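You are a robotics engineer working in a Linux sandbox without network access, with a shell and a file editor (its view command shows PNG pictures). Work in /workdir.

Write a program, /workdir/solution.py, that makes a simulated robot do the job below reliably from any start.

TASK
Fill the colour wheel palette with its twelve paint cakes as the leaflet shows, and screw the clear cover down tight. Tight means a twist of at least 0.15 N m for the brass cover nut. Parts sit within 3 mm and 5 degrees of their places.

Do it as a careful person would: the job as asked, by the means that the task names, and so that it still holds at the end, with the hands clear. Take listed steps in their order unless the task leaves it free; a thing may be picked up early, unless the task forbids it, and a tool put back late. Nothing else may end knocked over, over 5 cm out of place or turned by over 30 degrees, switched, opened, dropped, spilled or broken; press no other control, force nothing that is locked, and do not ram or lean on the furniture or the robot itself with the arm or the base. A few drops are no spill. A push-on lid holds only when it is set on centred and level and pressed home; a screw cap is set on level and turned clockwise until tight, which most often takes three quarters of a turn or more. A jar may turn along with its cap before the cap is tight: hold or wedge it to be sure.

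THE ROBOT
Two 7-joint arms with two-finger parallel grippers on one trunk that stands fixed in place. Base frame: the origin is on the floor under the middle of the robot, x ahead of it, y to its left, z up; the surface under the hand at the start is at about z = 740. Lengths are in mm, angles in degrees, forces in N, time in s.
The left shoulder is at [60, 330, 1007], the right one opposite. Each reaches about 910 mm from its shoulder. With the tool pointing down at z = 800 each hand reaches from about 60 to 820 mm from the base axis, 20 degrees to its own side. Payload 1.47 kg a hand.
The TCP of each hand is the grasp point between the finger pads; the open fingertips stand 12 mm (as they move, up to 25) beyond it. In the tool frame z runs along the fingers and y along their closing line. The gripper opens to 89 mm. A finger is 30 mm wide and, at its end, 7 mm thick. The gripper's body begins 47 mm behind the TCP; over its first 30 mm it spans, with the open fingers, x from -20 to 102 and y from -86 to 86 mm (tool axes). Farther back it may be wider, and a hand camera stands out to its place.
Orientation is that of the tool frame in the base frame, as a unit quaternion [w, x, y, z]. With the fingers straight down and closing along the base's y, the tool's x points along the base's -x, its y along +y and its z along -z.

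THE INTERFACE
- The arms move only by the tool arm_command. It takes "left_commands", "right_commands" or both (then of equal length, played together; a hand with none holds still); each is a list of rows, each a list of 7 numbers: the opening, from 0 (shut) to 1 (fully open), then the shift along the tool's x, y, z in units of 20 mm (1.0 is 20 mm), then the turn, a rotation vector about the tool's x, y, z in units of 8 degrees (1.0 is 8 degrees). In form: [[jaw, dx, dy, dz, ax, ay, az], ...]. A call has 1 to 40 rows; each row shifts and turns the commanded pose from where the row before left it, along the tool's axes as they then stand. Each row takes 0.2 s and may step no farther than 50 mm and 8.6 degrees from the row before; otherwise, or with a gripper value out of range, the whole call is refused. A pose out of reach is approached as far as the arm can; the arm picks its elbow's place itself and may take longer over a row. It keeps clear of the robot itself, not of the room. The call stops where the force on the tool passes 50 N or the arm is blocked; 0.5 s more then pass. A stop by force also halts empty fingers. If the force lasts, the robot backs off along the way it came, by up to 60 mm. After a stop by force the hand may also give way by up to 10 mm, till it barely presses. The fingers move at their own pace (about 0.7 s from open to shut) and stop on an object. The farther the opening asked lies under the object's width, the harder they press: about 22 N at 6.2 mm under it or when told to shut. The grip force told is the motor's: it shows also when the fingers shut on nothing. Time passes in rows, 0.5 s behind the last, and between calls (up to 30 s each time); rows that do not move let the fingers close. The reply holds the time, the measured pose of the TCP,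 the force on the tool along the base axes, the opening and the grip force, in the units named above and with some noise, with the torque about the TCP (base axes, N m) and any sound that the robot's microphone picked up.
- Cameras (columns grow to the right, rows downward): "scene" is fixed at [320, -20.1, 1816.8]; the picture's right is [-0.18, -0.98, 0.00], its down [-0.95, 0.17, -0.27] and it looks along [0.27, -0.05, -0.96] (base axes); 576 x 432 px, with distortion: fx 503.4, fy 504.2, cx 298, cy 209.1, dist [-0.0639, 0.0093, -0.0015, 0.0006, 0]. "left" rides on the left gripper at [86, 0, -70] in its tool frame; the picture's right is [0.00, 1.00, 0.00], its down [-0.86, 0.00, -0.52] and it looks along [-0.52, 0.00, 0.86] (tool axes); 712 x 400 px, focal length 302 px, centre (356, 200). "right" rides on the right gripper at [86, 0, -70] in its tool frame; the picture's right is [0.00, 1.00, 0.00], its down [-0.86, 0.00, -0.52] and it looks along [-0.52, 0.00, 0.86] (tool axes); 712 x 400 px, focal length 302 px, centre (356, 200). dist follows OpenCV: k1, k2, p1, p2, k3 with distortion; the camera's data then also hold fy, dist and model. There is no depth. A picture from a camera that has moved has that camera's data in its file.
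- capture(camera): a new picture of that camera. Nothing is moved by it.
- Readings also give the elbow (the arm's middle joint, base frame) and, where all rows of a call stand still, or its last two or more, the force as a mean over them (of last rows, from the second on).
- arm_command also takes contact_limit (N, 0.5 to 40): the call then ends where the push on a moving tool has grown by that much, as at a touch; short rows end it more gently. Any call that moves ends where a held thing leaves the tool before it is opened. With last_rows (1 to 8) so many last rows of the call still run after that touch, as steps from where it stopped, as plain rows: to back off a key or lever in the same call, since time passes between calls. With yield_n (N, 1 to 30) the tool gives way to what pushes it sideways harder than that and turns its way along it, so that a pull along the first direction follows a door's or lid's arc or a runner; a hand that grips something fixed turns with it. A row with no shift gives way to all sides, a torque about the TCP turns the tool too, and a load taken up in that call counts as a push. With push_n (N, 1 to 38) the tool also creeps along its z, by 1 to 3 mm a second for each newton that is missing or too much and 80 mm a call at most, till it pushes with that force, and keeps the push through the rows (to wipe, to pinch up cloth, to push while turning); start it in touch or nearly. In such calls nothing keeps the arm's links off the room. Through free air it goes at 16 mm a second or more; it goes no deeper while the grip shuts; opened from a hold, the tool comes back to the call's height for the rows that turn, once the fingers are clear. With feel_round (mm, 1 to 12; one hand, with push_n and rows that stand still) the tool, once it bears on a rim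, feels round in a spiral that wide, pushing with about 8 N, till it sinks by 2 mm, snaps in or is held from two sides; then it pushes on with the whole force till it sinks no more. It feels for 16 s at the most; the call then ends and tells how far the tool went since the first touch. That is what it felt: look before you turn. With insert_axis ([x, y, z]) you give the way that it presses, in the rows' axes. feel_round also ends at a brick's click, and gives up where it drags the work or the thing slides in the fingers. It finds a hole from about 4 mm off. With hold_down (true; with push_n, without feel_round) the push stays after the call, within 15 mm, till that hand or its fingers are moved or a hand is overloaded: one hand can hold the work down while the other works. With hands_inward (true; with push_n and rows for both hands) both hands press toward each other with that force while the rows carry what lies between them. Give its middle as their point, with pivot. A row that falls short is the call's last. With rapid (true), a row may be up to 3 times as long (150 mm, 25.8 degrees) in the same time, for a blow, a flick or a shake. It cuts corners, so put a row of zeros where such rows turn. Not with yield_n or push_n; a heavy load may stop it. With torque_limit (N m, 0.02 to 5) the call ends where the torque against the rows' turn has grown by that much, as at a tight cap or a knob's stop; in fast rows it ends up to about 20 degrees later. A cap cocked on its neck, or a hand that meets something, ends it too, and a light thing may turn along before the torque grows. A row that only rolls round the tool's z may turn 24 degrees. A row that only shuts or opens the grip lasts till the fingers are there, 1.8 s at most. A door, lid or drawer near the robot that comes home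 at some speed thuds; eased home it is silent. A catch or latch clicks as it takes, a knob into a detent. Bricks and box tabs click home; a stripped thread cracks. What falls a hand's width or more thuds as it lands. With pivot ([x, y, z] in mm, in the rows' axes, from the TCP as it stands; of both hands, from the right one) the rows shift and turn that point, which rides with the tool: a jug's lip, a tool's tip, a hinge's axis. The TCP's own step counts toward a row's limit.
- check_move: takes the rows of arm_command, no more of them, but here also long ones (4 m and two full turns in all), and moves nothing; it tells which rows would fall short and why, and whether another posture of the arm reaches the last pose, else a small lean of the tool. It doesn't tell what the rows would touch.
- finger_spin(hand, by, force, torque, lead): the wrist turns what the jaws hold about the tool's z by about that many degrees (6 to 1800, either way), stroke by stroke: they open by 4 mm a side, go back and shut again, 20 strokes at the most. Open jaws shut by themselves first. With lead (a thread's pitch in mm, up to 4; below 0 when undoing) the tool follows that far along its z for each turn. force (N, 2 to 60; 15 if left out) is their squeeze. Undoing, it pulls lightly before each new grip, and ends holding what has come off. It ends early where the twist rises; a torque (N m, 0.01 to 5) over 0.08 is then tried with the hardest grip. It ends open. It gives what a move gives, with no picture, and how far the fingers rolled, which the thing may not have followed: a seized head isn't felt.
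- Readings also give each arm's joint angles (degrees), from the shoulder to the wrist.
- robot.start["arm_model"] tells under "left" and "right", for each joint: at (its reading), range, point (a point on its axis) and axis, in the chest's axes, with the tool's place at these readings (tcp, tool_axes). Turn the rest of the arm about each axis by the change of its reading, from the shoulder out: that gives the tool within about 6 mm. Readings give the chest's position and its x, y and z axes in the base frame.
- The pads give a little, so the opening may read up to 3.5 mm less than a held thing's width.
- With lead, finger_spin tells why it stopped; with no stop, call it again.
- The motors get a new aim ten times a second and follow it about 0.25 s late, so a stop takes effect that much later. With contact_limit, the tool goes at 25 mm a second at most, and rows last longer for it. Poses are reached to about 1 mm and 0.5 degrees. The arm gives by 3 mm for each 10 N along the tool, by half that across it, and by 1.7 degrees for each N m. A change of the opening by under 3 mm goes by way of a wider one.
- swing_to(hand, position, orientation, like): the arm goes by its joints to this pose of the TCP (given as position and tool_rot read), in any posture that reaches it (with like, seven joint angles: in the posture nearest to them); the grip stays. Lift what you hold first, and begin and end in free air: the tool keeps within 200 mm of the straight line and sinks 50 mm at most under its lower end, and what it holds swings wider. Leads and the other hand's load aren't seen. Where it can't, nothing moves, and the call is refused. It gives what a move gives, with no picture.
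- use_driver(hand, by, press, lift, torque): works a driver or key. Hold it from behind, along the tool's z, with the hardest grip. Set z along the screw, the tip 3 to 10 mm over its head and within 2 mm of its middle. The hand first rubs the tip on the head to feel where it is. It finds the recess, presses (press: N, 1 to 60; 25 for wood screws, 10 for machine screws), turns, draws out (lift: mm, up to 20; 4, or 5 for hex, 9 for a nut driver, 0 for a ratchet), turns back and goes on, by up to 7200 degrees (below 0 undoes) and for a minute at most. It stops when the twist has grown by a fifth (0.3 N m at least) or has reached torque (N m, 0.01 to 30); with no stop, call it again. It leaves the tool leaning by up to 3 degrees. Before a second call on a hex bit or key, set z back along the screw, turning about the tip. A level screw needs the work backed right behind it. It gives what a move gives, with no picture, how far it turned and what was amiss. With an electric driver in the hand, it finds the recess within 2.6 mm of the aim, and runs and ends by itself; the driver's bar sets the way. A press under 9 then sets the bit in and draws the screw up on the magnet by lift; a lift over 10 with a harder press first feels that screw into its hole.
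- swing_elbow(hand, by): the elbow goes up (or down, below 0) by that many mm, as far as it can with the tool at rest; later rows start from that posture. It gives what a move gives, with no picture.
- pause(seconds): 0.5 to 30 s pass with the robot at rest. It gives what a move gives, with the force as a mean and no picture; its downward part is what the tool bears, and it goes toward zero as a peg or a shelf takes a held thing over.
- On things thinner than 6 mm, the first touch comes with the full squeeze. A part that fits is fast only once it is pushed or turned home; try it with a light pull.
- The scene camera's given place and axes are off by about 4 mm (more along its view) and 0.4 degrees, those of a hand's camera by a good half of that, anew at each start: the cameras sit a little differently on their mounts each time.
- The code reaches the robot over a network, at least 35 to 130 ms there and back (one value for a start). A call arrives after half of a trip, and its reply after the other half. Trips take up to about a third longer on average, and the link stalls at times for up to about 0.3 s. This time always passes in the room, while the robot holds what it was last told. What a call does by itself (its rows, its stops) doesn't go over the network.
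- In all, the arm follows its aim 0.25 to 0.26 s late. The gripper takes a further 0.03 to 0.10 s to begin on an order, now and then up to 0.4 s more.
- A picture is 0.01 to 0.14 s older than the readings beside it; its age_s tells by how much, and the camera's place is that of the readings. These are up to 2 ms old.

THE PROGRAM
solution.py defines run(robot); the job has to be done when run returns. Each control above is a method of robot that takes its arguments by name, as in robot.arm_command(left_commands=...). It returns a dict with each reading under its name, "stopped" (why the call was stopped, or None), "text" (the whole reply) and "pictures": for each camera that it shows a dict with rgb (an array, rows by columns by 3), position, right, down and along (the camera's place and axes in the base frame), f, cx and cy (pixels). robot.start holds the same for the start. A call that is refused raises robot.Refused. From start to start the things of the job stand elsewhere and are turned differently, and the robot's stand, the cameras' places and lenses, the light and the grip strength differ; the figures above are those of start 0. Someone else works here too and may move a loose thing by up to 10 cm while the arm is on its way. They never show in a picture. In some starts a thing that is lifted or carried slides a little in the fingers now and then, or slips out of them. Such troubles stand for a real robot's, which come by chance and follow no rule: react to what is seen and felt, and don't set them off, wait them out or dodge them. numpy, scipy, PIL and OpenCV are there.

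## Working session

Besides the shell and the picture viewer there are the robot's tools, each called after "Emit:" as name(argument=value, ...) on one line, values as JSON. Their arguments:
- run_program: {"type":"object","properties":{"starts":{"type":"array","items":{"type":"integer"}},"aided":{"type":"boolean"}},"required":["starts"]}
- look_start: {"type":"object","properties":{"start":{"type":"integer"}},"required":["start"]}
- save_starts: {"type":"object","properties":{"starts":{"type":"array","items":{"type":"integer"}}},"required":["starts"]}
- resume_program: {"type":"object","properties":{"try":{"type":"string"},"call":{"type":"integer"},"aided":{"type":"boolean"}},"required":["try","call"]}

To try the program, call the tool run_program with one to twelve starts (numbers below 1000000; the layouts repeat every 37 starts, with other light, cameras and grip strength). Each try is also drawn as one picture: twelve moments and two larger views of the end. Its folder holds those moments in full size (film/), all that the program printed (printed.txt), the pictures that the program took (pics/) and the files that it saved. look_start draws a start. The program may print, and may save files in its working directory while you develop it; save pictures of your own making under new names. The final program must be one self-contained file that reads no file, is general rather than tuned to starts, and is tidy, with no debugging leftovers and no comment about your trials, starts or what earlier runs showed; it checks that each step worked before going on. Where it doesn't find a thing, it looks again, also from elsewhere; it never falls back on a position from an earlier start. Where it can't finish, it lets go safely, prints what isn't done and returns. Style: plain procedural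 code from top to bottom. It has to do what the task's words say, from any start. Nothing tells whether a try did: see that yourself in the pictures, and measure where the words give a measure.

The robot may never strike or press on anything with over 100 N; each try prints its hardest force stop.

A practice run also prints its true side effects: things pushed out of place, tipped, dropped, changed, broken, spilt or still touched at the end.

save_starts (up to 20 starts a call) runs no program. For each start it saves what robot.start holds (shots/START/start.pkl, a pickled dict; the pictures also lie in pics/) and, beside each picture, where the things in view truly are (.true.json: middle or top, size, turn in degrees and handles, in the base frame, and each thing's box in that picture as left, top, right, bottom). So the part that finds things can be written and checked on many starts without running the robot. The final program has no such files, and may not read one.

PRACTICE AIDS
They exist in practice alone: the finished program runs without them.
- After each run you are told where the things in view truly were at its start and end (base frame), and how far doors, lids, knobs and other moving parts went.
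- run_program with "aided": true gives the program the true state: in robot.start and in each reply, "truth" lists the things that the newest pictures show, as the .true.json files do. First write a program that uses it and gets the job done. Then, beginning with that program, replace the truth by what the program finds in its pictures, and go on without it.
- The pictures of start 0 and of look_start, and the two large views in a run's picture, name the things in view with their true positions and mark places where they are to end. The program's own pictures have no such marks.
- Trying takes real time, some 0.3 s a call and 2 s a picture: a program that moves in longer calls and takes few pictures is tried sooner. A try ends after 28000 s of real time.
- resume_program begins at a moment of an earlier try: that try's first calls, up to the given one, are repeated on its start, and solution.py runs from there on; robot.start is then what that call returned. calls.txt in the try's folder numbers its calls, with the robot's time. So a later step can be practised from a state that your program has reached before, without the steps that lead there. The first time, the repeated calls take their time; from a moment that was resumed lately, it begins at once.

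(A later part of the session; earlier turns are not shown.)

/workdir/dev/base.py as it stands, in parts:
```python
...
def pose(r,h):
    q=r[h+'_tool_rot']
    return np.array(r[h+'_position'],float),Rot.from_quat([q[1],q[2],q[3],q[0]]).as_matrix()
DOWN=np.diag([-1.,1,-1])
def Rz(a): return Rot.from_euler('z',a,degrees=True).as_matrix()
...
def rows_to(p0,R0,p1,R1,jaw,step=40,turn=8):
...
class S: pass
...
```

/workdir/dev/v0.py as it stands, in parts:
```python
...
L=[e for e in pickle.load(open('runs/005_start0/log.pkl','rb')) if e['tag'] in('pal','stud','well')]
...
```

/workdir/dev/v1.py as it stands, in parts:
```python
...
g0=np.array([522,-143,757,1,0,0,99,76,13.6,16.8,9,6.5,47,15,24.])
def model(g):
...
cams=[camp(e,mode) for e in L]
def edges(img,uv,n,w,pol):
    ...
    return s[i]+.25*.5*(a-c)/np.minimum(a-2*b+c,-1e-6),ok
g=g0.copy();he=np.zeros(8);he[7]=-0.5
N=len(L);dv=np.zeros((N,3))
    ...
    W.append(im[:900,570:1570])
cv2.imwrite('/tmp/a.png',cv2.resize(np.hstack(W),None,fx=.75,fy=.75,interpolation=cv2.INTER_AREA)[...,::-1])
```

```bash
cd /workdir; cat > dev/v2.py <<'E'
exec(open('dev/v1.py').read().split("g=g0.copy()")[0])
def proj(cam,P,he):
    o,M=cam
    o=o+M@he[:3]; M=M@Rot.from_rotvec(np.radians(he[3:6])).as_matrix()
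    q=(P-o)@M;q=q[...,:2]/q[...,2:]
    return q*(1+he[9]/100*(q**2).sum(-1,keepdims=True))*302.3*(1+he[6]/100)+[355.5+he[7],199.5+he[8]]
def gn(f,x,prior,x0,sc,n=4):
    for _ in range(n):
        r=f(x);J=np.array([(f(x+np.eye(len(x))[k]*1e-3)-r)/1e-3 for k in range(len(x))]).T
        w=1/(1+(r/sc)**2)
        x=x-np.linalg.solve(J.T@(J*w[:,None])+np.diag(prior**2),J.T@(w*r)+prior**2*(x-x0))
    return x,f(x)
for free in ([],[6],[9],[6,9],[6,7,8,9]):
    g=g0.copy();he=np.zeros(10)
    pr=np.r_[np.full(21,.05),np.full(4,1e3)]
    for k in free: pr[15+k]=.05
    for it,w in enumerate([6,6,4,4,3,2,2,1.5,1.5,1.5]):
        P,T,K=model(g);obs=[]
        for j,(im,cam) in enumerate(zip(imgs,cams)):
            uv=proj(cam,P,he);t=proj(cam,P+.1*T,he)-uv;t/=np.linalg.norm(t,axis=1)[:,None];n=np.c_[-t[:,1],t[:,0]]
            out=proj(cam,P+.1*np.cross(T,[0,0,1]),he)-uv; n*=np.sign((out*n).sum(1))[:,None]
            s,ok=edges(im,uv,n,w,np.array([0,1,-1,1,0])[K])
            ok&=(uv[:,0]>5)&(uv[:,0]<707)&(uv[:,1]>5)&(uv[:,1]<395)&~((uv[:,1]>250)&(abs(uv[:,0]-356)>110))
            if it<2: ok&=(K==0)|(K==3)
            obs.append((np.where(ok)[0],(uv+n*s[:,None])[ok],n[ok]))
        def res(x):
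            P,_,_=model(x[:15])
            return np.concatenate([((proj(c,P[i],x[15:])-q)*n).sum(1) for c,(i,q,n) in zip(cams,obs)])
        x,r=gn(res,np.r_[g,he],pr,np.r_[g0,np.zeros(10)],max(.3,w/6));g=x[:15];he=x[15:]
    k=np.concatenate([K[i] for i,_,_ in obs])
    print(free,g.round(2),'\n    ',he,'med',np.array([np.median(abs(r[k==j])) for j in range(5)]),len(r))
W=[]
for j in (8,11):
    im=cv2.resize(L[j]['pic']['rgb'],None,fx=3,fy=3,interpolation=cv2.INTER_CUBIC)
    for u in proj(cams[j],model(g)[0],he): cv2.circle(im,tuple(((u+.5)*3-.5).round().astype(int).tolist()),2,(255,0,255),-1)
    W.append(im[:900,570:1570])
cv2.imwrite('/tmp/a.png',cv2.resize(np.hstack(W),None,fx=.75,fy=.75,interpolation=cv2.INTER_AREA)[...,::-1])
E
python3 dev/v2.py cam;python3 dev/v2.py mix
```

```text
[] [ 523.06 -143.27  757.69    0.55   -0.06   -0.07   98.72   74.92   13.21   16.77    7.55    6.55   46.69   15.76   22.15] 
     [-0.138 -0.715  3.5   -0.005  0.043  0.09  -0.     0.     0.    -0.   ] med [0.258 0.393 0.425 0.333 0.421] 7141
[6] [ 523.06 -143.29  757.88    0.55   -0.02   -0.08   99.16   75.24   13.27   16.84    7.54    6.58   46.89   15.84   22.21] 
     [-0.149 -0.285  3.658  0.095  0.046  0.098 -0.644  0.     0.    -0.   ] med [0.263 0.385 0.442 0.32  0.45 ] 7152
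[9] [ 523.06 -143.27  757.69    0.56   -0.06   -0.07   98.71   74.91   13.2    16.77    7.54    6.56   46.67   15.76   22.14] 
     [-0.129 -0.73   3.572 -0.009  0.041  0.082 -0.     0.     0.    -0.117] med [0.256 0.386 0.424 0.333 0.435] 7135
[6, 9] [ 523.05 -143.29  757.9     0.54   -0.     -0.1    99.23   75.23   13.29   16.86    7.51    6.57   46.84   15.82   22.16] 
     [-0.123 -0.305  4.42   0.091  0.04   0.104 -0.835  0.     0.    -1.14 ] med [0.256 0.39  0.44  0.309 0.448] 7169
[6, 7, 8, 9] [ 523.05 -143.29  757.88    0.55   -0.01   -0.1    99.18   75.2    13.28   16.85    7.48    6.57   46.81   15.82   22.13] 
     [-0.112 -0.33   4.296 -0.004  0.06   0.093 -0.724  0.135  0.509 -1.146] med [0.258 0.393 0.435 0.318 0.451] 7164
[] [ 522.22 -142.75  757.13    0.48   -0.05   -0.06   99.01   75.08   13.21   16.79    7.74    6.59   46.8    15.8    22.46] 
     [-0.128 -0.191  3.037  0.048  0.014  0.146 -0.     0.     0.    -0.   ] med [0.201 0.37  0.42  0.401 0.393] 7140
[6] [ 522.21 -142.78  757.46    0.47    0.     -0.07   99.54   75.47   13.3    16.88    7.66    6.61   47.03   15.9    22.44] 
     [-0.114  0.348  3.337  0.17   0.009  0.162 -0.87   0.     0.    -0.   ] med [0.198 0.359 0.419 0.357 0.431] 7158
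[9] [ 522.22 -142.75  757.14    0.47   -0.05   -0.06   98.99   75.06   13.21   16.79    7.72    6.59   46.79   15.8    22.47] 
     [-0.117 -0.204  3.091  0.045  0.011  0.151 -0.     0.     0.    -0.035] med [0.201 0.36  0.415 0.399 0.391] 7141
[6, 9] [ 522.21 -142.78  757.5     0.47    0.01   -0.08   99.53   75.41   13.3    16.89    7.62    6.6    46.95   15.86   22.33] 
     [-0.101  0.3    4.032  0.157  0.006  0.158 -0.994  0.     0.    -0.905] med [0.195 0.371 0.418 0.344 0.437] 7164
[6, 7, 8, 9] [ 522.21 -142.77  757.43    0.48   -0.     -0.09   99.36   75.32   13.28   16.86    7.57    6.58   46.88   15.85   22.24] 
     [-0.099  0.205  3.876 -0.04   0.017  0.155 -0.757  0.066  1.024 -0.899] med [0.19  0.366 0.415 0.323 0.408] 7155
```

View /tmp/a.png

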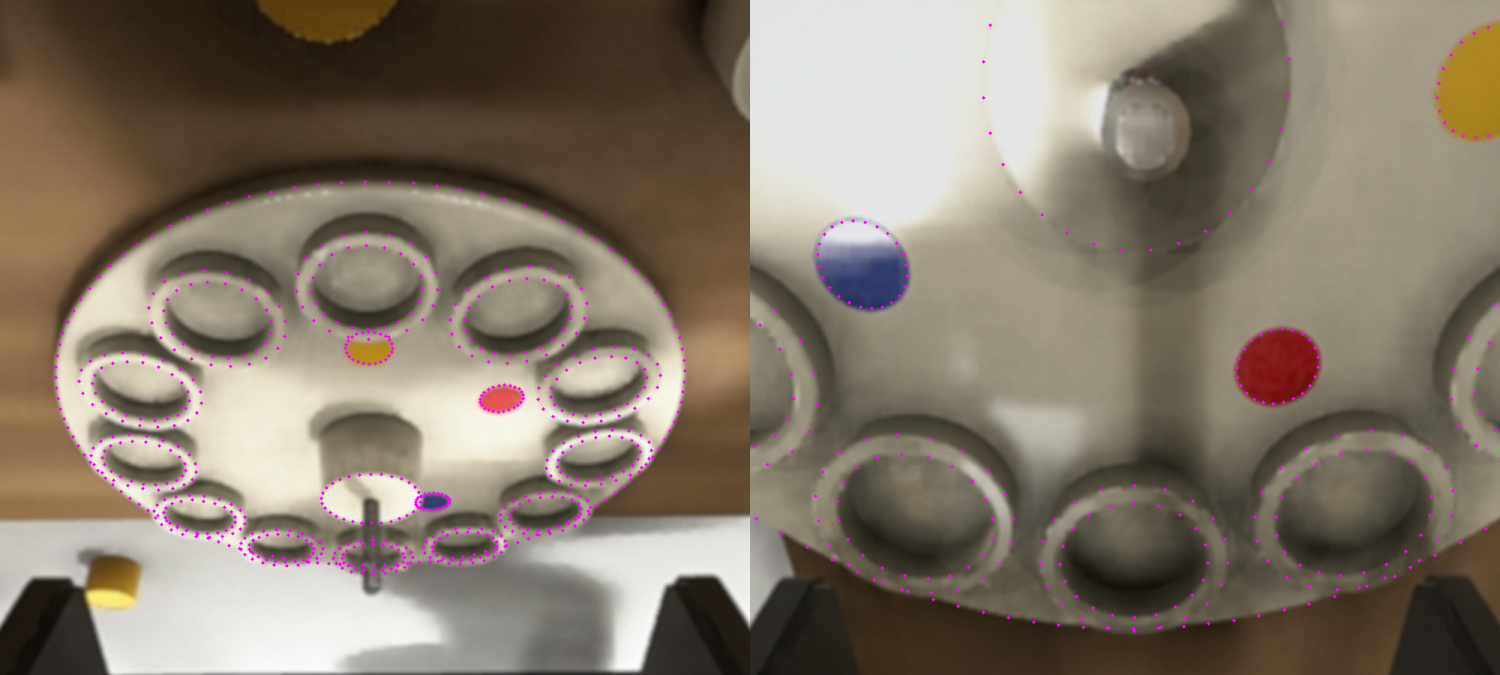

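```bash
cd /workdir; cat >> dev/base.py <<'E'
CMD={}
LOG=[]
def cap(robot,h,tag):
    r=robot.capture(camera=h)
    LOG.append(dict(tag=tag,hand=h,pic=r['pictures'][h],state={k:v for k,v in S.r.items() if k not in('pictures','text')},truth=r['truth']))
    pickle.dump(LOG,open('log.pkl','wb'))
    return r
def show(h,tag=''):
    r=S.r;p1,R1=pose(r,h)
    print(tag,p1,'err',p1-CMD[h][0],'F',r[h+'_ft_force'],'T',r[h+'_torque'],'gap',r[h+'_finger_gap'],r[h+'_finger_force'],'t',r['clock'],(r['stopped'] or '')[:90])
def mv(robot,h,p,R,jaw,step=40,tag='mv',**k):
    if h not in CMD: CMD[h]=pose(S.r,h)
    rows=rows_to(*CMD[h],np.array(p,float),R,jaw,step)
    for i in range(0,len(rows),40):
        S.r=robot.arm_command(**{h+'_commands':rows[i:i+40]},**k)
        if S.r['stopped']: break
    CMD[h]=(np.array(p,float),R)
    show(h,tag)
    if S.r['stopped'] or 'push_n' in k: CMD[h]=pose(S.r,h)
def grip(robot,h,jaw,n=3):
    S.r=robot.arm_command(**{h+'_commands':[[jaw,0,0,0,0,0,0]]*n}); show(h,'grip')
def tr(r,*ns):
    print('   truth',[(t['name'],t['centre'],t['yaw'],t['tilt']) for t in r['truth'] if any(n in t['name'] for n in ns)])
E
cat dev/base.py > solution.py; cat >> solution.py <<'E'
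def run(robot):
    S.r=robot.start
    h='right'
    R=Rz(-90)@DOWN
    mv(robot,h,[535,39,900],R,.55)
    p=np.array([535,39,900.])
    for d in [(0,0,-3)]*2+[(.4,0,0)]*5+[(-.4,0,0)]*5+[(0,.4,0)]*4+[(0,-.4,0)]*4+[(0,0,-3),(.5,0,-3),(.5,0,-3),(-.5,0,-3),(-.5,0,-3),(0,.5,-3),(0,.5,-3),(0,-.5,-3),(0,-.5,-3)]:
        p=p+d; S.r=robot.arm_command(right_commands=rows_to(*CMD[h],p,R,.55));CMD[h]=(p,R)
        print(d,pose(S.r,h)[0]-p,S.r['right_joint angles'])
    mv(robot,h,[535,39,785],R,.55)
    grip(robot,h,0.0); cap(robot,h,'held0')
    mv(robot,h,[535,39,850],R,0); cap(robot,h,'held')
    c=np.array([522.2,-142.75,757]);a=np.radians(0.48-30)
    w=c+75*np.array([np.cos(a),np.sin(a),0])
    R=Rz(-30-180)@DOWN if 0 else Rz(-120)@DOWN
    mv(robot,h,w+[0,0,100],R,0)
    for dx in (0,1.5,2.5,3.5,0):
        mv(robot,h,w+[dx,0,36+12],R,0); r=cap(robot,h,'over'); tr(r,'wheel','orange')
        mv(robot,h,w+[dx,0,36-3],R,0,step=1,contact_limit=3,tag='ins %s'%dx)
        r=cap(robot,h,'in'); tr(r,'wheel','orange')
        if dx==0 and len(LOG)>6: break
        mv(robot,h,w+[dx,0,36+16],R,0)
    grip(robot,h,0.38)
    mv(robot,h,w+[0,0,100],R,.38); r=cap(robot,h,'after'); tr(r,'wheel','orange')
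    R=Rz(-90)@DOWN
    mv(robot,h,[591,-492,860],R,.7); cap(robot,h,'cover')
    mv(robot,h,[591,-492,810],R,.7); cap(robot,h,'cover')
    mv(robot,h,[591,-492,781],R,.7); cap(robot,h,'cover')
    grip(robot,h,0); cap(robot,h,'coverheld0')
    mv(robot,h,[591,-492,870],R,0); cap(robot,h,'coverheld')
    mv(robot,h,[c[0],c[1],870],R,0); 
    mv(robot,h,[c[0],c[1],847],R,0); r=cap(robot,h,'coverover'); tr(r,'wheel','cover')
    mv(robot,h,[c[0],c[1],807],R,0,step=1,contact_limit=4,tag='cover down'); r=cap(robot,h,'coverdown'); tr(r,'wheel','cover')
E
```

```text
(no output)
```

Emit:
run_program(starts=[0], aided=true)

```text
start 0: the program ran to its end; ended at 67 s after 78 calls; force stops 0; side effects: wheel cover is still touched; picture: runs/006_start0/film.png
truly, at the start (base frame, mm): colour wheel palette middle [522.0, -143.0, 780.0], turned -89.0 degrees; yellow paint cake middle [388.0, -12.0, 750.0], turned -146.0 degrees; orange paint cake middle [535.0, 39.0, 759.0], turned -73.0 degrees; red paint cake middle [642.0, 233.0, 750.0], turned 167.0 degrees; pink paint cake middle [360.0, 80.0, 750.0], turned -171.0 degrees; purple paint cake middle [495.0, 112.0, 759.0], turned 87.0 degrees; blue paint cake middle [712.0, 120.0, 759.0], turned 41.0 degrees; teal paint cake middle [698.0, 202.0, 753.0], turned -179.0 degrees; green paint cake middle [744.0, 7.0, 759.0], turned 6.0 degrees; brown paint cake middle [713.0, 60.0, 759.0], turned 2.0 degrees; black paint cake middle [741.0, -58.0, 759.0], turned -161.0 degrees; grey paint cake middle [570.0, 187.0, 754.0], turned 23.0 degrees; white paint cake middle [653.0, -218.0, 759.0], turned -73.0 degrees; clear palette cover middle [591.0, -492.0, 758.0], turned 1.0 degrees; brass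 cover nut middle [666.0, -136.0, 756.0], turned -44.0 degrees; paint project board middle [610.0, -165.0, 744.0], turned -90.0 degrees
truly, at the end (base frame, mm): colour wheel palette middle [522.0, -143.0, 780.0], turned -89.0 degrees; yellow paint cake middle [388.0, -12.0, 750.0], turned -146.0 degrees; orange paint cake middle [587.0, -180.0, 768.0], turned -103.0 degrees; red paint cake middle [642.0, 233.0, 750.0], turned 167.0 degrees; pink paint cake middle [360.0, 80.0, 750.0], turned -171.0 degrees; purple paint cake middle [495.0, 112.0, 759.0], turned 87.0 degrees; blue paint cake middle [712.0, 120.0, 759.0], turned 41.0 degrees; teal paint cake middle [698.0, 202.0, 753.0], turned -179.0 degrees; green paint cake middle [744.0, 7.0, 759.0], turned 6.0 degrees; brown paint cake middle [713.0, 60.0, 759.0], turned 2.0 degrees; black paint cake middle [741.0, -58.0, 759.0], turned -161.0 degrees; grey paint cake middle [570.0, 187.0, 754.0], turned 23.0 degrees; white paint cake middle [653.0, -218.0, 759.0], turned -73.0 degrees; clear palette cover middle [524.0, -143.0, 819.0], turned 1.0 degrees; brass cover nut middle [666.0, -136.0, 756.0], turned -44.0 degrees; paint project board middle [610.0, -165.0, 744.0], turned -90.0 degrees
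truth [('colour wheel palette', [522.0, -143.0, 780.0], -89.0, 0), ('orange paint cake', [592.0, -179.0, 776.0], -103.0, 1)]
mv [ 591.1 -179.1  809. ] err [0.14 0.6  0.  ] F [-0.4, 0.0, 0.5] T [-0.01, 0.01, 0.0] gap 26.1 22.0 t 46.7 
mv [ 587.7 -179.6  805.7] err [0.24 0.1  0.7 ] F [0.7, -0.3, -0.8] T [0.0, -0.03, 0.02] gap 26.1 21.4 t 47.5 
   truth [('colour wheel palette', [522.0, -143.0, 780.0], -89.0, 0), ('orange paint cake', [588.0, -179.0, 779.0], -103.0, 0)]
ins 0 [ 587.1 -179.8  800.1] err [-0.36 -0.1  10.1 ] F [0.9, -0.7, -0.8] T [-0.02, 0.0, -0.03] gap 26.1 21.7 t 49.8 stopped in row 8 (right hand): the force on the tool changed by as much as was asked; the 
   truth [('colour wheel palette', [522.0, -143.0, 780.0], -89.0, 0), ('orange paint cake', [587.0, -179.0, 773.0], -103.0, 0)]
grip [ 587.1 -179.8  800.2] err [0.  0.  0.1] F [0.2, -0.3, 0.0] T [-0.01, 0.0, 0.0] gap 33.4 0.0 t 51.3 
mv [ 586.7 -177.   857.7] err [-0.76  2.7   0.7 ] F [-0.3, -0.4, 0.2] T [0.01, -0.03, -0.01] gap 33.4 0.0 t 52.2 
   truth [('colour wheel palette', [522.0, -143.0, 780.0], -89.0, 0), ('orange paint cake', [587.0, -180.0, 768.0], -103.0, 0)]
mv [ 593.7 -489.3  860.5] err [2.7 2.7 0.5] F [0.1, 0.4, 0.3] T [-0.04, 0.02, 0.03] gap 61.7 0.0 t 55.3 
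mv [ 594.  -490.5  812.6] err [3.  1.5 2.6] F [0.2, 0.3, -0.4] T [-0.02, -0.02, 0.03] gap 61.7 0.1 t 57.1 
mv [ 592.4 -491.4  782.7] err [1.4 0.6 1.7] F [1.4, 0.5, 0.1] T [-0.02, -0.01, 0.01] gap 61.7 0.1 t 58.1 
grip [ 592.2 -491.5  782.7] err [1.2 0.5 1.7] F [-0.3, -0.8, -0.4] T [-0.06, -0.05, 0.01] gap 34.0 22.4 t 59.8 
mv [ 591.5 -493.   872.2] err [ 0.5 -1.   2.2] F [-0.7, 0.3, -1.1] T [-0.01, -0.04, -0.01] gap 34.0 21.9 t 61.2 
mv [ 525.4 -143.3  870.2] err [ 3.2  -0.55  0.2 ] F [-0.1, -0.8, -1.4] T [0.0, 0.02, 0.02] gap 34.0 21.8 t 63.8 
mv [ 524.8 -142.3  845.9] err [ 2.6   0.45 -1.1 ] F [-0.1, 0.7, -1.0] T [-0.02, -0.01, 0.03] gap 34.0 22.4 t 64.5 
   truth [('colour wheel palette', [522.0, -143.0, 780.0], -89.0, 0), ('clear palette cover', [524.0, -143.0, 821.0], 1.0, 0), ('brass cover nut', [666.0, -136.0, 756.0], -44.0, 0)]
cover down [ 523.6 -142.6  843.6] err [ 1.4   0.15 36.6 ] F [-0.6, 0.1, 0.0] T [-0.01, 0.03, 0.0] gap 34.0 21.4 t 66.4 stopped in row 6 (right hand): the force on the tool changed by as much as was asked; the 
   truth [('colour wheel palette', [522.0, -143.0, 780.0], -89.0, 0), ('clear palette cover', [524.0, -143.0, 819.0], 1.0, 0), ('brass cover nut', [666.0, -136.0, 756.0], -44.0, 0)]
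```

```bash
cd /workdir; head -62 runs/006_start0/printed.txt | cut -c1-200; ls runs/006_start0/pics | grep -v json | tr '\n' ' '
```

```text
mv [534.9  39.1 900. ] err [-0.1  0.1  0. ] F [-0.1, -0.3, -0.7] T [0.03, 0.02, -0.01] gap 48.8 0.0 t 3.2 
(0, 0, -3) [-0.5 -1.   0.2] [75.8, 39.3, -51.0, 88.5, 32.1, 67.6, -71.5]
(0, 0, -3) [-0.4 -0.5  1. ] [75.7, 39.5, -50.8, 88.6, 32.2, 67.3, -71.5]
(0.4, 0, 0) [ 0.2 -0.6  1. ] [75.5, 39.6, -50.7, 88.4, 32.3, 67.4, -71.6]
(0.4, 0, 0) [-0.1  0.5 -0.2] [75.4, 39.8, -50.6, 88.2, 32.3, 67.4, -71.5]
(0.4, 0, 0) [-0.5  0.6  0. ] [75.4, 39.8, -50.6, 88.2, 32.3, 67.4, -71.5]
(0.4, 0, 0) [-0.9  0.6  0. ] [75.4, 39.8, -50.6, 88.2, 32.3, 67.4, -71.5]
(0.4, 0, 0) [-0.1  0.1  1. ] [75.2, 39.8, -50.6, 87.9, 32.3, 67.6, -71.5]
(-0.4, 0, 0) [-0.5 -0.1  0.6] [75.4, 39.7, -50.6, 88.3, 32.3, 67.3, -71.6]
(-0.4, 0, 0) [-0.1 -0.3  0.1] [75.3, 39.7, -50.6, 88.3, 32.3, 67.4, -71.6]
(-0.4, 0, 0) [-0.6  1.   0. ] [75.5, 39.7, -50.5, 88.2, 32.2, 67.4, -71.4]
(-0.4, 0, 0) [-0.4  0.2 -0.1] [75.5, 39.6, -50.6, 88.5, 32.2, 67.3, -71.5]
(-0.4, 0, 0) [0.  0.2 0. ] [75.5, 39.6, -50.6, 88.5, 32.2, 67.3, -71.5]
(0, 0.4, 0) [ 0.  -0.3 -0.1] [75.5, 39.6, -50.6, 88.5, 32.2, 67.3, -71.5]
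(0, 0.4, 0) [-0.8 -0.8  0.2] [75.7, 39.4, -50.6, 88.7, 32.1, 67.2, -71.4]
(0, 0.4, 0) [-0.9 -0.2  0.2] [75.6, 39.6, -50.5, 88.5, 32.2, 67.3, -71.3]
(0, 0.4, 0) [ 0.3 -0.9  0.3] [75.4, 39.7, -50.5, 88.3, 32.2, 67.3, -71.4]
(0, -0.4, 0) [-1.   0.1 -0.1] [75.6, 39.5, -50.5, 88.5, 32.1, 67.2, -71.3]
(0, -0.4, 0) [ 0.2 -0.9  0.1] [75.5, 39.5, -50.5, 88.5, 32.1, 67.2, -71.4]
(0, -0.4, 0) [ 0.  -0.3  0.2] [75.5, 39.5, -50.5, 88.5, 32.1, 67.2, -71.4]
(0, -0.4, 0) [0.  0.1 0.1] [75.5, 39.5, -50.5, 88.5, 32.1, 67.2, -71.4]
(0, 0, -3) [ 0.  -0.3  0.7] [75.4, 39.6, -50.4, 88.7, 32.2, 66.9, -71.5]
(0.5, 0, -3) [ 0.7 -0.6  0.8] [75.1, 39.9, -50.1, 88.7, 32.4, 66.6, -71.7]
(0.5, 0, -3) [ 0.1 -0.6  0.6] [75.1, 40.1, -49.9, 88.9, 32.5, 66.3, -71.7]
(-0.5, 0, -3) [-0.4 -0.3  0.5] [75.2, 40.2, -49.7, 89.3, 32.6, 65.8, -71.8]
(-0.5, 0, -3) [ 0.3 -0.5 -0.3] [75.0, 40.4, -49.5, 89.6, 32.8, 65.3, -71.9]
(0, 0.5, -3) [ 0.4 -1.  -0.2] [75.0, 40.5, -49.3, 89.8, 32.9, 64.9, -72.0]
(0, 0.5, -3) [ 0.6 -0.6 -0.5] [74.8, 40.8, -49.0, 89.8, 33.1, 64.7, -72.0]
(0, -0.5, -3) [ 0.2 -1.3 -0.5] [74.8, 40.9, -48.9, 90.2, 33.2, 64.2, -72.2]
(0, -0.5, -3) [-0.8 -0.2  0.4] [74.9, 40.9, -48.8, 90.5, 33.2, 63.9, -72.2]
mv [536.8  38.6 785.6] err [ 1.8 -0.4  0.6] F [0.2, -0.3, 1.1] T [0.01, -0.01, 0.0] gap 48.8 0.1 t 27.0 
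grip [535.9  38.6 785.6] err [ 0.9 -0.4  0.6] F [0.0, -0.2, 0.7] T [0.0, -0.02, -0.02] gap 26.1 21.9 t 28.4 
mv [535.5  39.1 849.2] err [ 0.5  0.1 -0.8] F [0.7, 0.2, -0.1] T [0.01, -0.03, 0.02] gap 26.1 21.5 t 29.5 
mv [ 586.5 -181.8  854.8] err [-0.96 -2.1  -2.2 ] F [-0.4, -0.2, 0.3] T [-0.01, -0.01, -0.01] gap 26.1 21.8 t 31.5 
mv [ 585.2 -180.7  803.2] err [-2.26 -1.   -1.8 ] F [0.0, 0.2, -0.1] T [-0.03, 0.0, 0.01] gap 26.1 22.0 t 32.5 
   truth [('colour wheel palette', [522.0, -143.0, 780.0], -89.0, 0), ('orange paint cake', [585.0, -180.0, 776.0], -103.0, 0)]
ins 0 [ 586.7 -179.8  794.5] err [-0.76 -0.1   4.5 ] F [0.1, 0.6, 0.6] T [0.01, 0.0, 0.04] gap 26.1 21.9 t 35.6 stopped in row 12 (right hand): the force on the tool changed by as much as was asked; t
   truth [('colour wheel palette', [522.0, -143.0, 780.0], -89.0, 0), ('orange paint cake', [587.0, -179.0, 768.0], -103.0, 0)]
mv [ 586.5 -178.7  810. ] err [-0.96  1.    1.  ] F [0.1, -0.4, -0.5] T [0.0, 0.0, -0.01] gap 26.1 21.9 t 36.5 
mv [ 589.  -179.6  805.7] err [0.04 0.1  0.7 ] F [0.0, -1.0, 0.0] T [-0.02, 0.0, -0.01] gap 26.1 22.6 t 37.3 
   truth [('colour wheel palette', [522.0, -143.0, 780.0], -89.0, 0), ('orange paint cake', [589.0, -179.0, 779.0], -103.0, 0)]
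ins 1.5 [ 589.6 -179.6  802.1] err [ 0.64  0.1  12.1 ] F [-0.2, 0.8, -0.4] T [0.0, 0.02, 0.01] gap 26.1 21.9 t 39.3 stopped in row 7 (right hand): the force on the tool changed by as much as was asked
   truth [('colour wheel palette', [522.0, -143.0, 780.0], -89.0, 0), ('orange paint cake', [590.0, -179.0, 776.0], -103.0, 0)]
mv [ 587.8 -179.7  809.4] err [-1.16  0.    0.4 ] F [0.7, 0.0, 0.0] T [0.01, 0.0, 0.0] gap 26.1 21.9 t 40.2 
mv [ 589.9 -179.3  805.1] err [-0.06  0.4   0.1 ] F [0.3, 0.2, -0.2] T [0.02, 0.03, -0.01] gap 26.1 21.4 t 41.0 
   truth [('colour wheel palette', [522.0, -143.0, 780.0], -89.0, 0), ('orange paint cake', [590.0, -179.0, 778.0], -103.0, 0)]
ins 2.5 [ 589.3 -179.9  801.6] err [-0.66 -0.2  11.6 ] F [-2.5, 0.6, 1.4] T [-0.01, 0.08, 0.0] gap 26.1 21.5 t 42.9 stopped in row 6 (right hand): the force on the tool changed by as much as was asked
   truth [('colour wheel palette', [522.0, -143.0, 780.0], -89.0, 0), ('orange paint cake', [589.0, -180.0, 775.0], -103.0, 0)]
mv [ 590.5 -179.4  808.8] err [ 0.54  0.3  -0.2 ] F [0.5, 0.4, 0.3] T [-0.04, -0.01, -0.02] gap 26.1 21.9 t 43.8 
mv [ 590.7 -179.2  803.6] err [-0.26  0.5  -1.4 ] F [-0.4, 0.2, -0.6] T [0.03, 0.04, 0.0] gap 26.1 21.9 t 44.5 
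   truth [('colour wheel palette', [522.0, -143.0, 780.0], -89.0, 0), ('orange paint cake', [591.0, -179.0, 777.0], -103.0, 1)]
ins 3.5 [ 591.7 -179.8  802.6] err [ 0.74 -0.1  12.6 ] F [0.1, 0.2, -0.4] T [0.0, -0.01, 0.01] gap 26.1 22.4 t 45.8 stopped in row 3 (right hand): the force on the tool changed by as much as was asked
   truth [('colour wheel palette', [522.0, -143.0, 780.0], -89.0, 0), ('orange paint cake', [592.0, -179.0, 776.0], -103.0, 1)]
mv [ 591.1 -179.1  809. ] err [0.14 0.6  0.  ] F [-0.4, 0.0, 0.5] T [-0.01, 0.01, 0.0] gap 26.1 22.0 t 46.7 
mv [ 587.7 -179.6  805.7] err [0.24 0.1  0.7 ] F [0.7, -0.3, -0.8] T [0.0, -0.03, 0.02] gap 26.1 21.4 t 47.5 
   truth [('colour wheel palette', [522.0, -143.0, 780.0], -89.0, 0), ('orange paint cake', [588.0, -179.0, 779.0], -103.0, 0)]
ins 0 [ 587.1 -179.8  800.1] err [-0.36 -0.1  10.1 ] F [0.9, -0.7, -0.8] T [-0.02, 0.0, -0.03] gap 26.1 21.7 t 49.8 stopped in row 8 (right hand): the force on the tool changed by as much as was asked
   truth [('colour wheel palette', [522.0, -143.0, 780.0], -89.0, 0), ('orange paint cake', [587.0, -179.0, 773.0], -103.0, 0)]
grip [ 587.1 -179.8  800.2] err [0.  0.  0.1] F [0.2, -0.3, 0.0] T [-0.01, 0.0, 0.0] gap 33.4 0.0 t 51.3 
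mv [ 586.7 -177.   857.7] err [-0.76  2.7   0.7 ] F [-0.3, -0.4, 0.2] T [0.01, -0.03, -0.01] gap 33.4 0.0 t 52.2 
   truth [('colour wheel palette', [522.0, -143.0, 780.0], -89.0, 0), ('orange paint cake', [587.0, -180.0, 768.0], -103.0, 0)]
mv [ 593.7 -489.3  860.5] err [2.7 2.7 0.5] F [0.1, 0.4, 0.3] T [-0.04, 0.02, 0.03] gap 61.7 0.0 t 55.3 
000_left.png 000_right.png 000_scene.png 038_right.png 040_right.png 044_right.png 046_right.png 049_right.png 052_right.png 055_right.png 057_right.png 061_right.png 063_right.png 066_right.png 069_right.png 072_right.png 075_right.png 077_right.png 079_right.png 081_right.png 084_right.png 087_right.png 090_right.png 
```

```bash
cd /workdir/runs/006_start0/pics; python3 -c "
from PIL import Image
W=Image.new('RGB',(1800,1200))
for i,f in enumerate(['040','044','046','079','087','090']):
    W.paste(Image.open(f+'_right.png').crop((256,150,456,350)).resize((600,600),Image.BICUBIC),(i%3*600,i//3*600))
W.resize((1500,1000)).save('/tmp/a.png')
"
```

```text
(no output)
```

View /tmp/a.png

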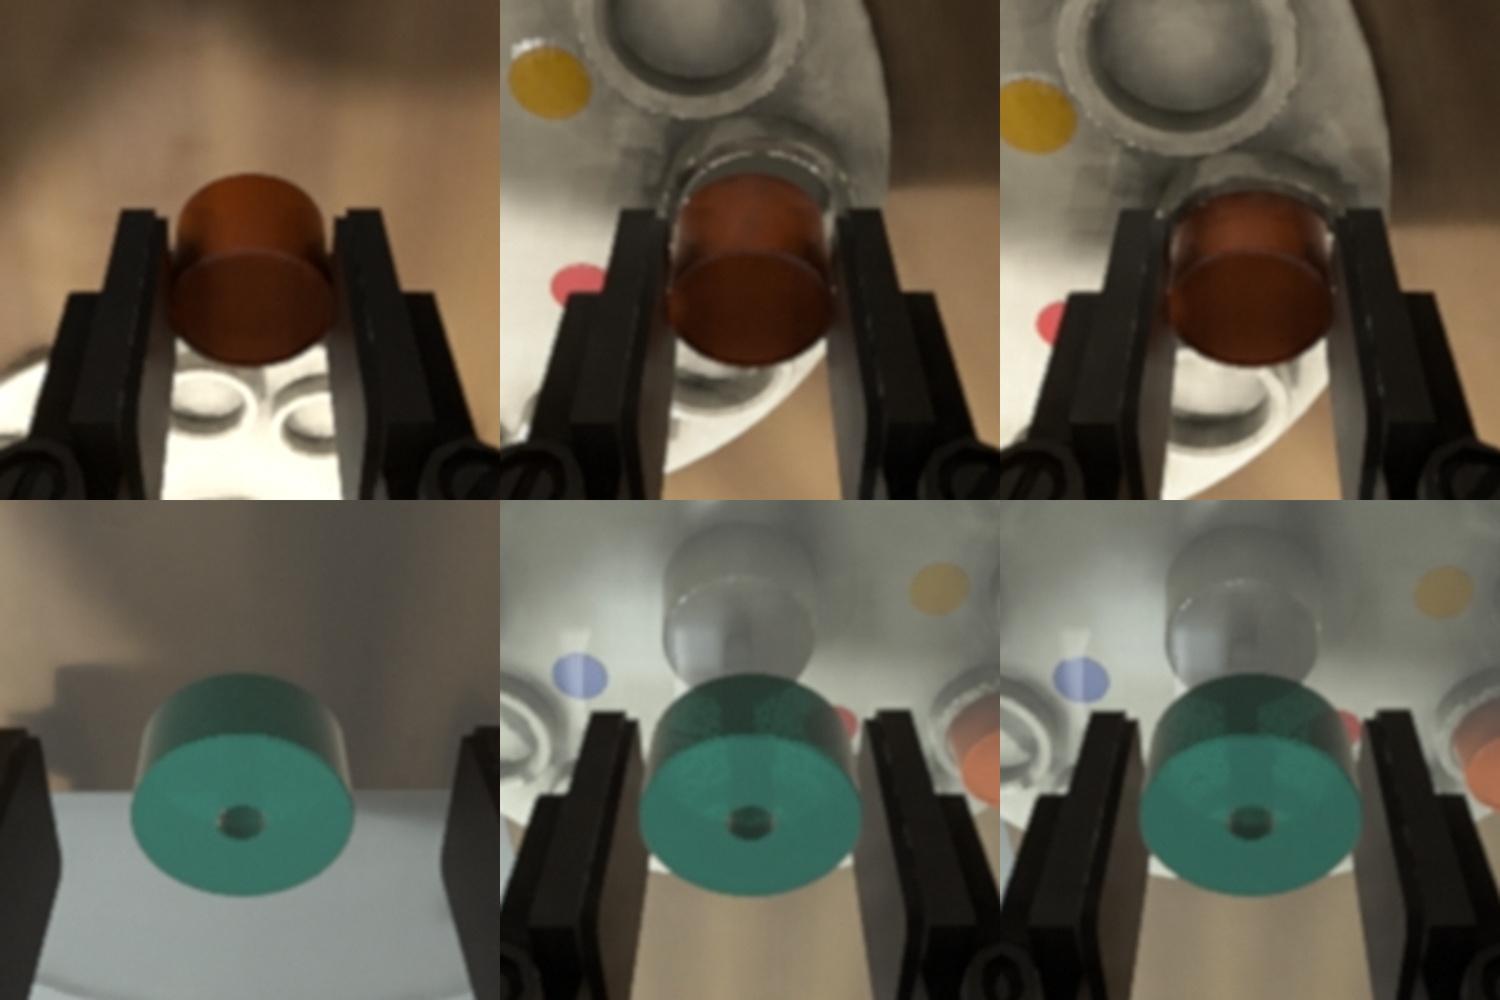

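```bash
cd /workdir; cat dev/base.py > solution.py; cat >> solution.py <<'E'
def extra(r): print('   TEXT',[l for l in r['text'].split('\n') if not l.startswith(('left_','chest','right_position','right_tool','right_joint','right_elbow','clock'))])
def run(robot):
    S.r=robot.capture(camera='right'); S.r=robot.pause(seconds=0.5)
    h='right'; CMD[h]=pose(S.r,h)
    R=Rz(-90)@DOWN
    c=np.array([522.2,-142.75,757])
    S.r=robot.arm_command(right_commands=[[0,0,0,0,0,0,0]]*3,push_n=5,feel_round=3); show(h,'feel'); extra(S.r); CMD[h]=pose(S.r,h)
    r=cap(robot,h,'felt'); tr(r,'wheel','cover')
    p=CMD[h][0].copy(); p[2]=806
    mv(robot,h,p,R,0,step=2,contact_limit=8,tag='cover down'); r=cap(robot,h,'coverdown'); tr(r,'wheel','cover')
    grip(robot,h,.6)
    mv(robot,h,[c[0],c[1],880],R,.6); r=cap(robot,h,'covered'); tr(r,'wheel','cover')
    R=Rz(-45)@DOWN
    mv(robot,h,[666,-136,880],R,.55)
    mv(robot,h,[666,-136,810],R,.55); cap(robot,h,'nut')
    mv(robot,h,[666,-136,778],R,.55,step=8); cap(robot,h,'nut')
    grip(robot,h,0); r=cap(robot,h,'nutheld0');tr(r,'nut')
    mv(robot,h,[666,-136,870],R,0); cap(robot,h,'nutheld')
    mv(robot,h,[c[0],c[1],870],R,0)
    mv(robot,h,[c[0],c[1],846],R,0,step=4); r=cap(robot,h,'nutover'); tr(r,'wheel','cover','nut')
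    mv(robot,h,[c[0],c[1],820],R,0,step=1,contact_limit=3,tag='nut down'); r=cap(robot,h,'nutdown'); tr(r,'wheel','cover','nut')
    S.r=robot.arm_command(right_commands=[[0,0,0,0,0,0,0]]*3,push_n=5,feel_round=3); show(h,'feel'); extra(S.r); CMD[h]=pose(S.r,h)
    r=cap(robot,h,'nutfelt'); tr(r,'wheel','cover','nut')
    for i in range(3):
        S.r=robot.finger_spin(hand=h,by=720,lead=1.0,torque=0.2); show(h,'spin'); extra(S.r)
        r=cap(robot,h,'spun'); tr(r,'wheel','cover','nut')
E
```

```text
(no output)
```

Emit:
resume_program(try="006_start0", call=78, aided=true)

```text
start 0: the program ran to its end; ended at 246 s after 31 calls; force stops 0; side effects: none; picture: runs/007_start0/film.png
truly, at the start (base frame, mm): colour wheel palette middle [522.0, -143.0, 780.0], turned -89.0 degrees; yellow paint cake middle [388.0, -12.0, 750.0], turned -146.0 degrees; orange paint cake middle [535.0, 39.0, 759.0], turned -73.0 degrees; red paint cake middle [642.0, 233.0, 750.0], turned 167.0 degrees; pink paint cake middle [360.0, 80.0, 750.0], turned -171.0 degrees; purple paint cake middle [495.0, 112.0, 759.0], turned 87.0 degrees; blue paint cake middle [712.0, 120.0, 759.0], turned 41.0 degrees; teal paint cake middle [698.0, 202.0, 753.0], turned -179.0 degrees; green paint cake middle [744.0, 7.0, 759.0], turned 6.0 degrees; brown paint cake middle [713.0, 60.0, 759.0], turned 2.0 degrees; black paint cake middle [741.0, -58.0, 759.0], turned -161.0 degrees; grey paint cake middle [570.0, 187.0, 754.0], turned 23.0 degrees; white paint cake middle [653.0, -218.0, 759.0], turned -73.0 degrees; clear palette cover middle [591.0, -492.0, 758.0], turned 1.0 degrees; brass cover nut middle [666.0, -136.0, 756.0], turned -44.0 degrees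; paint project board middle [610.0, -165.0, 744.0], turned -90.0 degrees
truly, at the end (base frame, mm): colour wheel palette middle [519.0, -146.0, 780.0], turned -89.0 degrees; yellow paint cake middle [388.0, -12.0, 750.0], turned -146.0 degrees; orange paint cake middle [584.0, -183.0, 768.0], turned -100.0 degrees; red paint cake middle [642.0, 233.0, 750.0], turned 167.0 degrees; pink paint cake middle [360.0, 80.0, 750.0], turned -171.0 degrees; purple paint cake middle [495.0, 112.0, 759.0], turned 87.0 degrees; blue paint cake middle [712.0, 120.0, 759.0], turned 41.0 degrees; teal paint cake middle [698.0, 202.0, 753.0], turned -179.0 degrees; green paint cake middle [744.0, 7.0, 759.0], turned 6.0 degrees; brown paint cake middle [713.0, 60.0, 759.0], turned 2.0 degrees; black paint cake middle [741.0, -58.0, 759.0], turned -161.0 degrees; grey paint cake middle [570.0, 187.0, 754.0], turned 23.0 degrees; white paint cake middle [653.0, -218.0, 759.0], turned -73.0 degrees; clear palette cover middle [520.0, -146.0, 789.0], turned 1.0 degrees; brass cover nut middle [519.0, -146.0, 806.0], turned -34.0 degrees; paint project board middle [610.0, -165.0, 744.0], turned -90.0 degrees
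e', [522.0, -143.0, 780.0], -89.0, 0), ('clear palette cover', [523.0, -143.0, 789.0], 1.0, 0), ('brass cover nut', [522.0, -143.0, 812.0], -38.0, 0)]
feel [ 518.7 -145.6  832.3] err [-3.5 -2.3 -1.6] F [0.3, 0.7, 1.0] T [0.05, -0.01, -0.03] gap 27.1 21.9 t 106.1 stopped in row 3 (right hand): it sank and bears again, or is held from two sides; the com
   TEXT ['right_ft_force: [0.3, 0.7, 1.0]', 'right_mean force: [-0.07, -0.14, 4.11]', 'right_torque: [0.05, -0.01, -0.03]', 'right_finger_gap: 27.1', 'right_finger_force: 21.9', "right joints allow a turn about the tool's z of: [330.0, -60.0]", 'the right tool went since the first touch: [-3.6, -2.5, -1.5]', 'stopped in row 3 (right hand): it sank and bears again, or is held from two sides; the commanded pose is now the measured one']
   truth [('colour wheel palette', [519.0, -146.0, 780.0], -89.0, 0), ('clear palette cover', [520.0, -146.0, 789.0], 1.0, 0), ('brass cover nut', [519.0, -146.0, 812.0], -36.0, 0)]
spin [ 518.1 -145.3  831.9] err [-0.6  0.3 -0.4] F [0.4, 0.3, -0.3] T [0.02, 0.0, -0.03] gap 41.9 0.1 t 146.4 
   TEXT ['right_ft_force: [0.4, 0.3, -0.3]', 'right_mean force: [0.09, 0.1, 0.06]', 'right_torque: [0.02, 0.0, -0.03]', 'right_finger_gap: 41.9', 'right_finger_force: 0.1', 'fingers rolled: 720.0', 'strokes: 5']
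   truth [('colour wheel palette', [519.0, -146.0, 780.0], -89.0, 0), ('clear palette cover', [520.0, -146.0, 789.0], 1.0, 0), ('brass cover nut', [519.0, -146.0, 810.0], -34.0, 0)]
spin [ 518.6 -146.   830.6] err [-0.1 -0.4 -1.7] F [-0.5, -0.4, 0.8] T [0.0, -0.02, -0.03] gap 41.9 0.1 t 195.9 
   TEXT ['right_ft_force: [-0.5, -0.4, 0.8]', 'right_mean force: [0.14, -0.02, -0.04]', 'right_torque: [0.0, -0.02, -0.03]', 'right_finger_gap: 41.9', 'right_finger_force: 0.1', 'fingers rolled: 720.0', 'strokes: 6']
   truth [('colour wheel palette', [519.0, -146.0, 780.0], -89.0, 0), ('clear palette cover', [520.0, -146.0, 789.0], 1.0, 0), ('brass cover nut', [519.0, -146.0, 808.0], -33.0, 0)]
spin [ 518.6 -146.4  829.5] err [-0.1 -0.8 -2.8] F [0.4, -0.2, 0.8] T [0.01, 0.01, -0.01] gap 41.9 0.2 t 245.4 
   TEXT ['right_ft_force: [0.4, -0.2, 0.8]', 'right_mean force: [0.06, 0.21, 0.01]', 'right_torque: [0.01, 0.01, -0.01]', 'right_finger_gap: 41.9', 'right_finger_force: 0.2', 'fingers rolled: 720.0', 'strokes: 6']
   truth [('colour wheel palette', [519.0, -146.0, 780.0], -89.0, 0), ('clear palette cover', [520.0, -146.0, 789.0], 1.0, 0), ('brass cover nut', [519.0, -146.0, 806.0], -34.0, 0)]
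```

```bash
cd /workdir; d=$(ls -d runs/* | tail -1); head -32 $d/printed.txt | cut -c1-520; ls $d/pics | grep -v json | tr '\n' ' '
```

```text
feel [ 522.7 -142.8  814. ] err [ -1.6  -0.3 -31.1] F [0.1, 0.4, 0.4] T [0.01, -0.03, 0.0] gap 33.9 21.6 t 71.5 stopped in row 3 (right hand): it sank and bears again, or is held from two sides; the com
   TEXT ['right_ft_force: [0.1, 0.4, 0.4]', 'right_mean force: [-0.82, -0.04, 0.51]', 'right_torque: [0.01, -0.03, 0.0]', 'right_finger_gap: 33.9', 'right_finger_force: 21.6', "right joints allow a turn about the tool's z of: [290.0, -100.0]", 'the right tool went since the first touch: [-1.3, -0.4, -30.1]', 'stopped in row 3 (right hand): it sank and bears again, or is held from two sides; the commanded pose is now the measured one']
   truth [('colour wheel palette', [522.0, -143.0, 780.0], -89.0, 0), ('clear palette cover', [523.0, -143.0, 790.0], 1.0, 0), ('brass cover nut', [666.0, -136.0, 756.0], -44.0, 0)]
cover down [ 522.8 -142.5  814. ] err [0.1 0.3 8. ] F [0.3, 0.0, 0.2] T [0.01, -0.02, 0.02] gap 33.9 21.6 t 72.9 stopped in row 4 (right hand): the force on the tool changed by as much as was asked; the 
   truth [('colour wheel palette', [522.0, -143.0, 780.0], -89.0, 0), ('clear palette cover', [523.0, -143.0, 790.0], 1.0, 0), ('brass cover nut', [666.0, -136.0, 756.0], -44.0, 0)]
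grip [ 522.8 -142.5  814. ] err [0. 0. 0.] F [-0.1, 0.6, 0.6] T [0.02, -0.03, -0.01] gap 54.0 0.2 t 74.4 
mv [ 521.8 -142.2  878.1] err [-0.4   0.55 -1.9 ] F [0.1, -0.2, -0.3] T [-0.03, 0.0, 0.0] gap 54.0 0.0 t 75.4 
   truth [('colour wheel palette', [522.0, -143.0, 780.0], -89.0, 0), ('clear palette cover', [523.0, -143.0, 789.0], 1.0, 0), ('brass cover nut', [666.0, -136.0, 756.0], -44.0, 0)]
mv [ 666.4 -135.5  880.6] err [0.4 0.5 0.6] F [0.5, -0.2, 0.6] T [-0.02, -0.01, 0.03] gap 48.3 0.1 t 77.3 
mv [ 667.2 -137.5  810.6] err [ 1.2 -1.5  0.6] F [0.7, 0.0, -0.2] T [-0.01, -0.01, -0.01] gap 48.3 0.1 t 78.2 
mv [ 665.9 -136.   777.5] err [-0.1  0.  -0.5] F [0.8, -0.7, -0.6] T [0.05, 0.0, 0.03] gap 48.3 0.1 t 79.7 
grip [ 667.  -136.1  777.8] err [ 1.  -0.1 -0.2] F [0.4, -0.2, -0.6] T [-0.04, -0.02, -0.01] gap 28.1 22.3 t 81.6 
   truth [('brass cover nut', [667.0, -136.0, 756.0], -44.0, 1)]
mv [ 666.4 -136.2  869.2] err [ 0.4 -0.2 -0.8] F [-0.2, -0.9, -1.4] T [0.01, 0.01, -0.01] gap 27.9 21.8 t 82.8 
mv [ 521.5 -141.6  871.3] err [-0.7   1.15  1.3 ] F [0.7, -0.3, -1.1] T [0.02, 0.0, -0.02] gap 27.9 22.0 t 84.5 
mv [ 523.3 -144.2  845.9] err [ 1.1  -1.45 -0.1 ] F [-0.8, 0.0, -0.9] T [0.03, 0.0, 0.0] gap 27.9 22.2 t 86.3 
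   truth [('colour wheel palette', [522.0, -143.0, 780.0], -89.0, 0), ('clear palette cover', [523.0, -143.0, 789.0], 1.0, 0), ('brass cover nut', [523.0, -144.0, 824.0], -39.0, 1)]
nut down [ 522.2 -143.3  833.9] err [ 0.   -0.55 13.9 ] F [-0.6, -0.6, 0.3] T [0.01, 0.02, -0.01] gap 27.9 22.1 t 89.6 stopped in row 13 (right hand): the force on the tool changed by as much as was asked; the
   truth [('colour wheel palette', [522.0, -143.0, 780.0], -89.0, 0), ('clear palette cover', [523.0, -143.0, 789.0], 1.0, 0), ('brass cover nut', [522.0, -143.0, 812.0], -38.0, 0)]
feel [ 518.7 -145.6  832.3] err [-3.5 -2.3 -1.6] F [0.3, 0.7, 1.0] T [0.05, -0.01, -0.03] gap 27.1 21.9 t 106.1 stopped in row 3 (right hand): it sank and bears again, or is held from two sides; the com
   TEXT ['right_ft_force: [0.3, 0.7, 1.0]', 'right_mean force: [-0.07, -0.14, 4.11]', 'right_torque: [0.05, -0.01, -0.03]', 'right_finger_gap: 27.1', 'right_finger_force: 21.9', "right joints allow a turn about the tool's z of: [330.0, -60.0]", 'the right tool went since the first touch: [-3.6, -2.5, -1.5]', 'stopped in row 3 (right hand): it sank and bears again, or is held from two sides; the commanded pose is now the measured one']
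   truth [('colour wheel palette', [519.0, -146.0, 780.0], -89.0, 0), ('clear palette cover', [520.0, -146.0, 789.0], 1.0, 0), ('brass cover nut', [519.0, -146.0, 812.0], -36.0, 0)]
spin [ 518.1 -145.3  831.9] err [-0.6  0.3 -0.4] F [0.4, 0.3, -0.3] T [0.02, 0.0, -0.03] gap 41.9 0.1 t 146.4 
   TEXT ['right_ft_force: [0.4, 0.3, -0.3]', 'right_mean force: [0.09, 0.1, 0.06]', 'right_torque: [0.02, 0.0, -0.03]', 'right_finger_gap: 41.9', 'right_finger_force: 0.1', 'fingers rolled: 720.0', 'strokes: 5']
   truth [('colour wheel palette', [519.0, -146.0, 780.0], -89.0, 0), ('clear palette cover', [520.0, -146.0, 789.0], 1.0, 0), ('brass cover nut', [519.0, -146.0, 810.0], -34.0, 0)]
spin [ 518.6 -146.   830.6] err [-0.1 -0.4 -1.7] F [-0.5, -0.4, 0.8] T [0.0, -0.02, -0.03] gap 41.9 0.1 t 195.9 
   TEXT ['right_ft_force: [-0.5, -0.4, 0.8]', 'right_mean force: [0.14, -0.02, -0.04]', 'right_torque: [0.0, -0.02, -0.03]', 'right_finger_gap: 41.9', 'right_finger_force: 0.1', 'fingers rolled: 720.0', 'strokes: 6']
   truth [('colour wheel palette', [519.0, -146.0, 780.0], -89.0, 0), ('clear palette cover', [520.0, -146.0, 789.0], 1.0, 0), ('brass cover nut', [519.0, -146.0, 808.0], -33.0, 0)]
spin [ 518.6 -146.4  829.5] err [-0.1 -0.8 -2.8] F [0.4, -0.2, 0.8] T [0.01, 0.01, -0.01] gap 41.9 0.2 t 245.4 
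   TEXT ['right_ft_force: [0.4, -0.2, 0.8]', 'right_mean force: [0.06, 0.21, 0.01]', 'right_torque: [0.01, 0.01, -0.01]', 'right_finger_gap: 41.9', 'right_finger_force: 0.2', 'fingers rolled: 720.0', 'strokes: 6']
   truth [('colour wheel palette', [519.0, -146.0, 780.0], -89.0, 0), ('clear palette cover', [520.0, -146.0, 789.0], 1.0, 0), ('brass cover nut', [519.0, -146.0, 806.0], -34.0, 0)]
091_right.png 092_right.png 096_right.png 098_right.png 101_right.png 105_right.png 107_right.png 109_right.png 112_right.png 115_right.png 118_right.png 121_right.png 124_right.png 127_right.png 130_right.png 
```

```bash
cd /workdir; tail -3 runs/007_start0/calls.txt; cat dev/base.py > solution.py; cat >> solution.py <<'E'
def extra(r): print('   TEXT',[l for l in r['text'].split('\n') if not l.startswith(('left_','chest','right_','clock'))])
def run(robot):
    S.r=robot.pause(seconds=0.5)
    h='right'; CMD[h]=pose(S.r,h)
    for i in range(2):
        S.r=robot.finger_spin(hand=h,by=720,lead=1.0,torque=0.2); show(h,'spin'); extra(S.r)
        r=cap(robot,h,'spun'); tr(r,'wheel','cover','nut')
E
```

```text
107 196.0 s capture
108 245.4 s finger_spin
109 245.5 s capture
```

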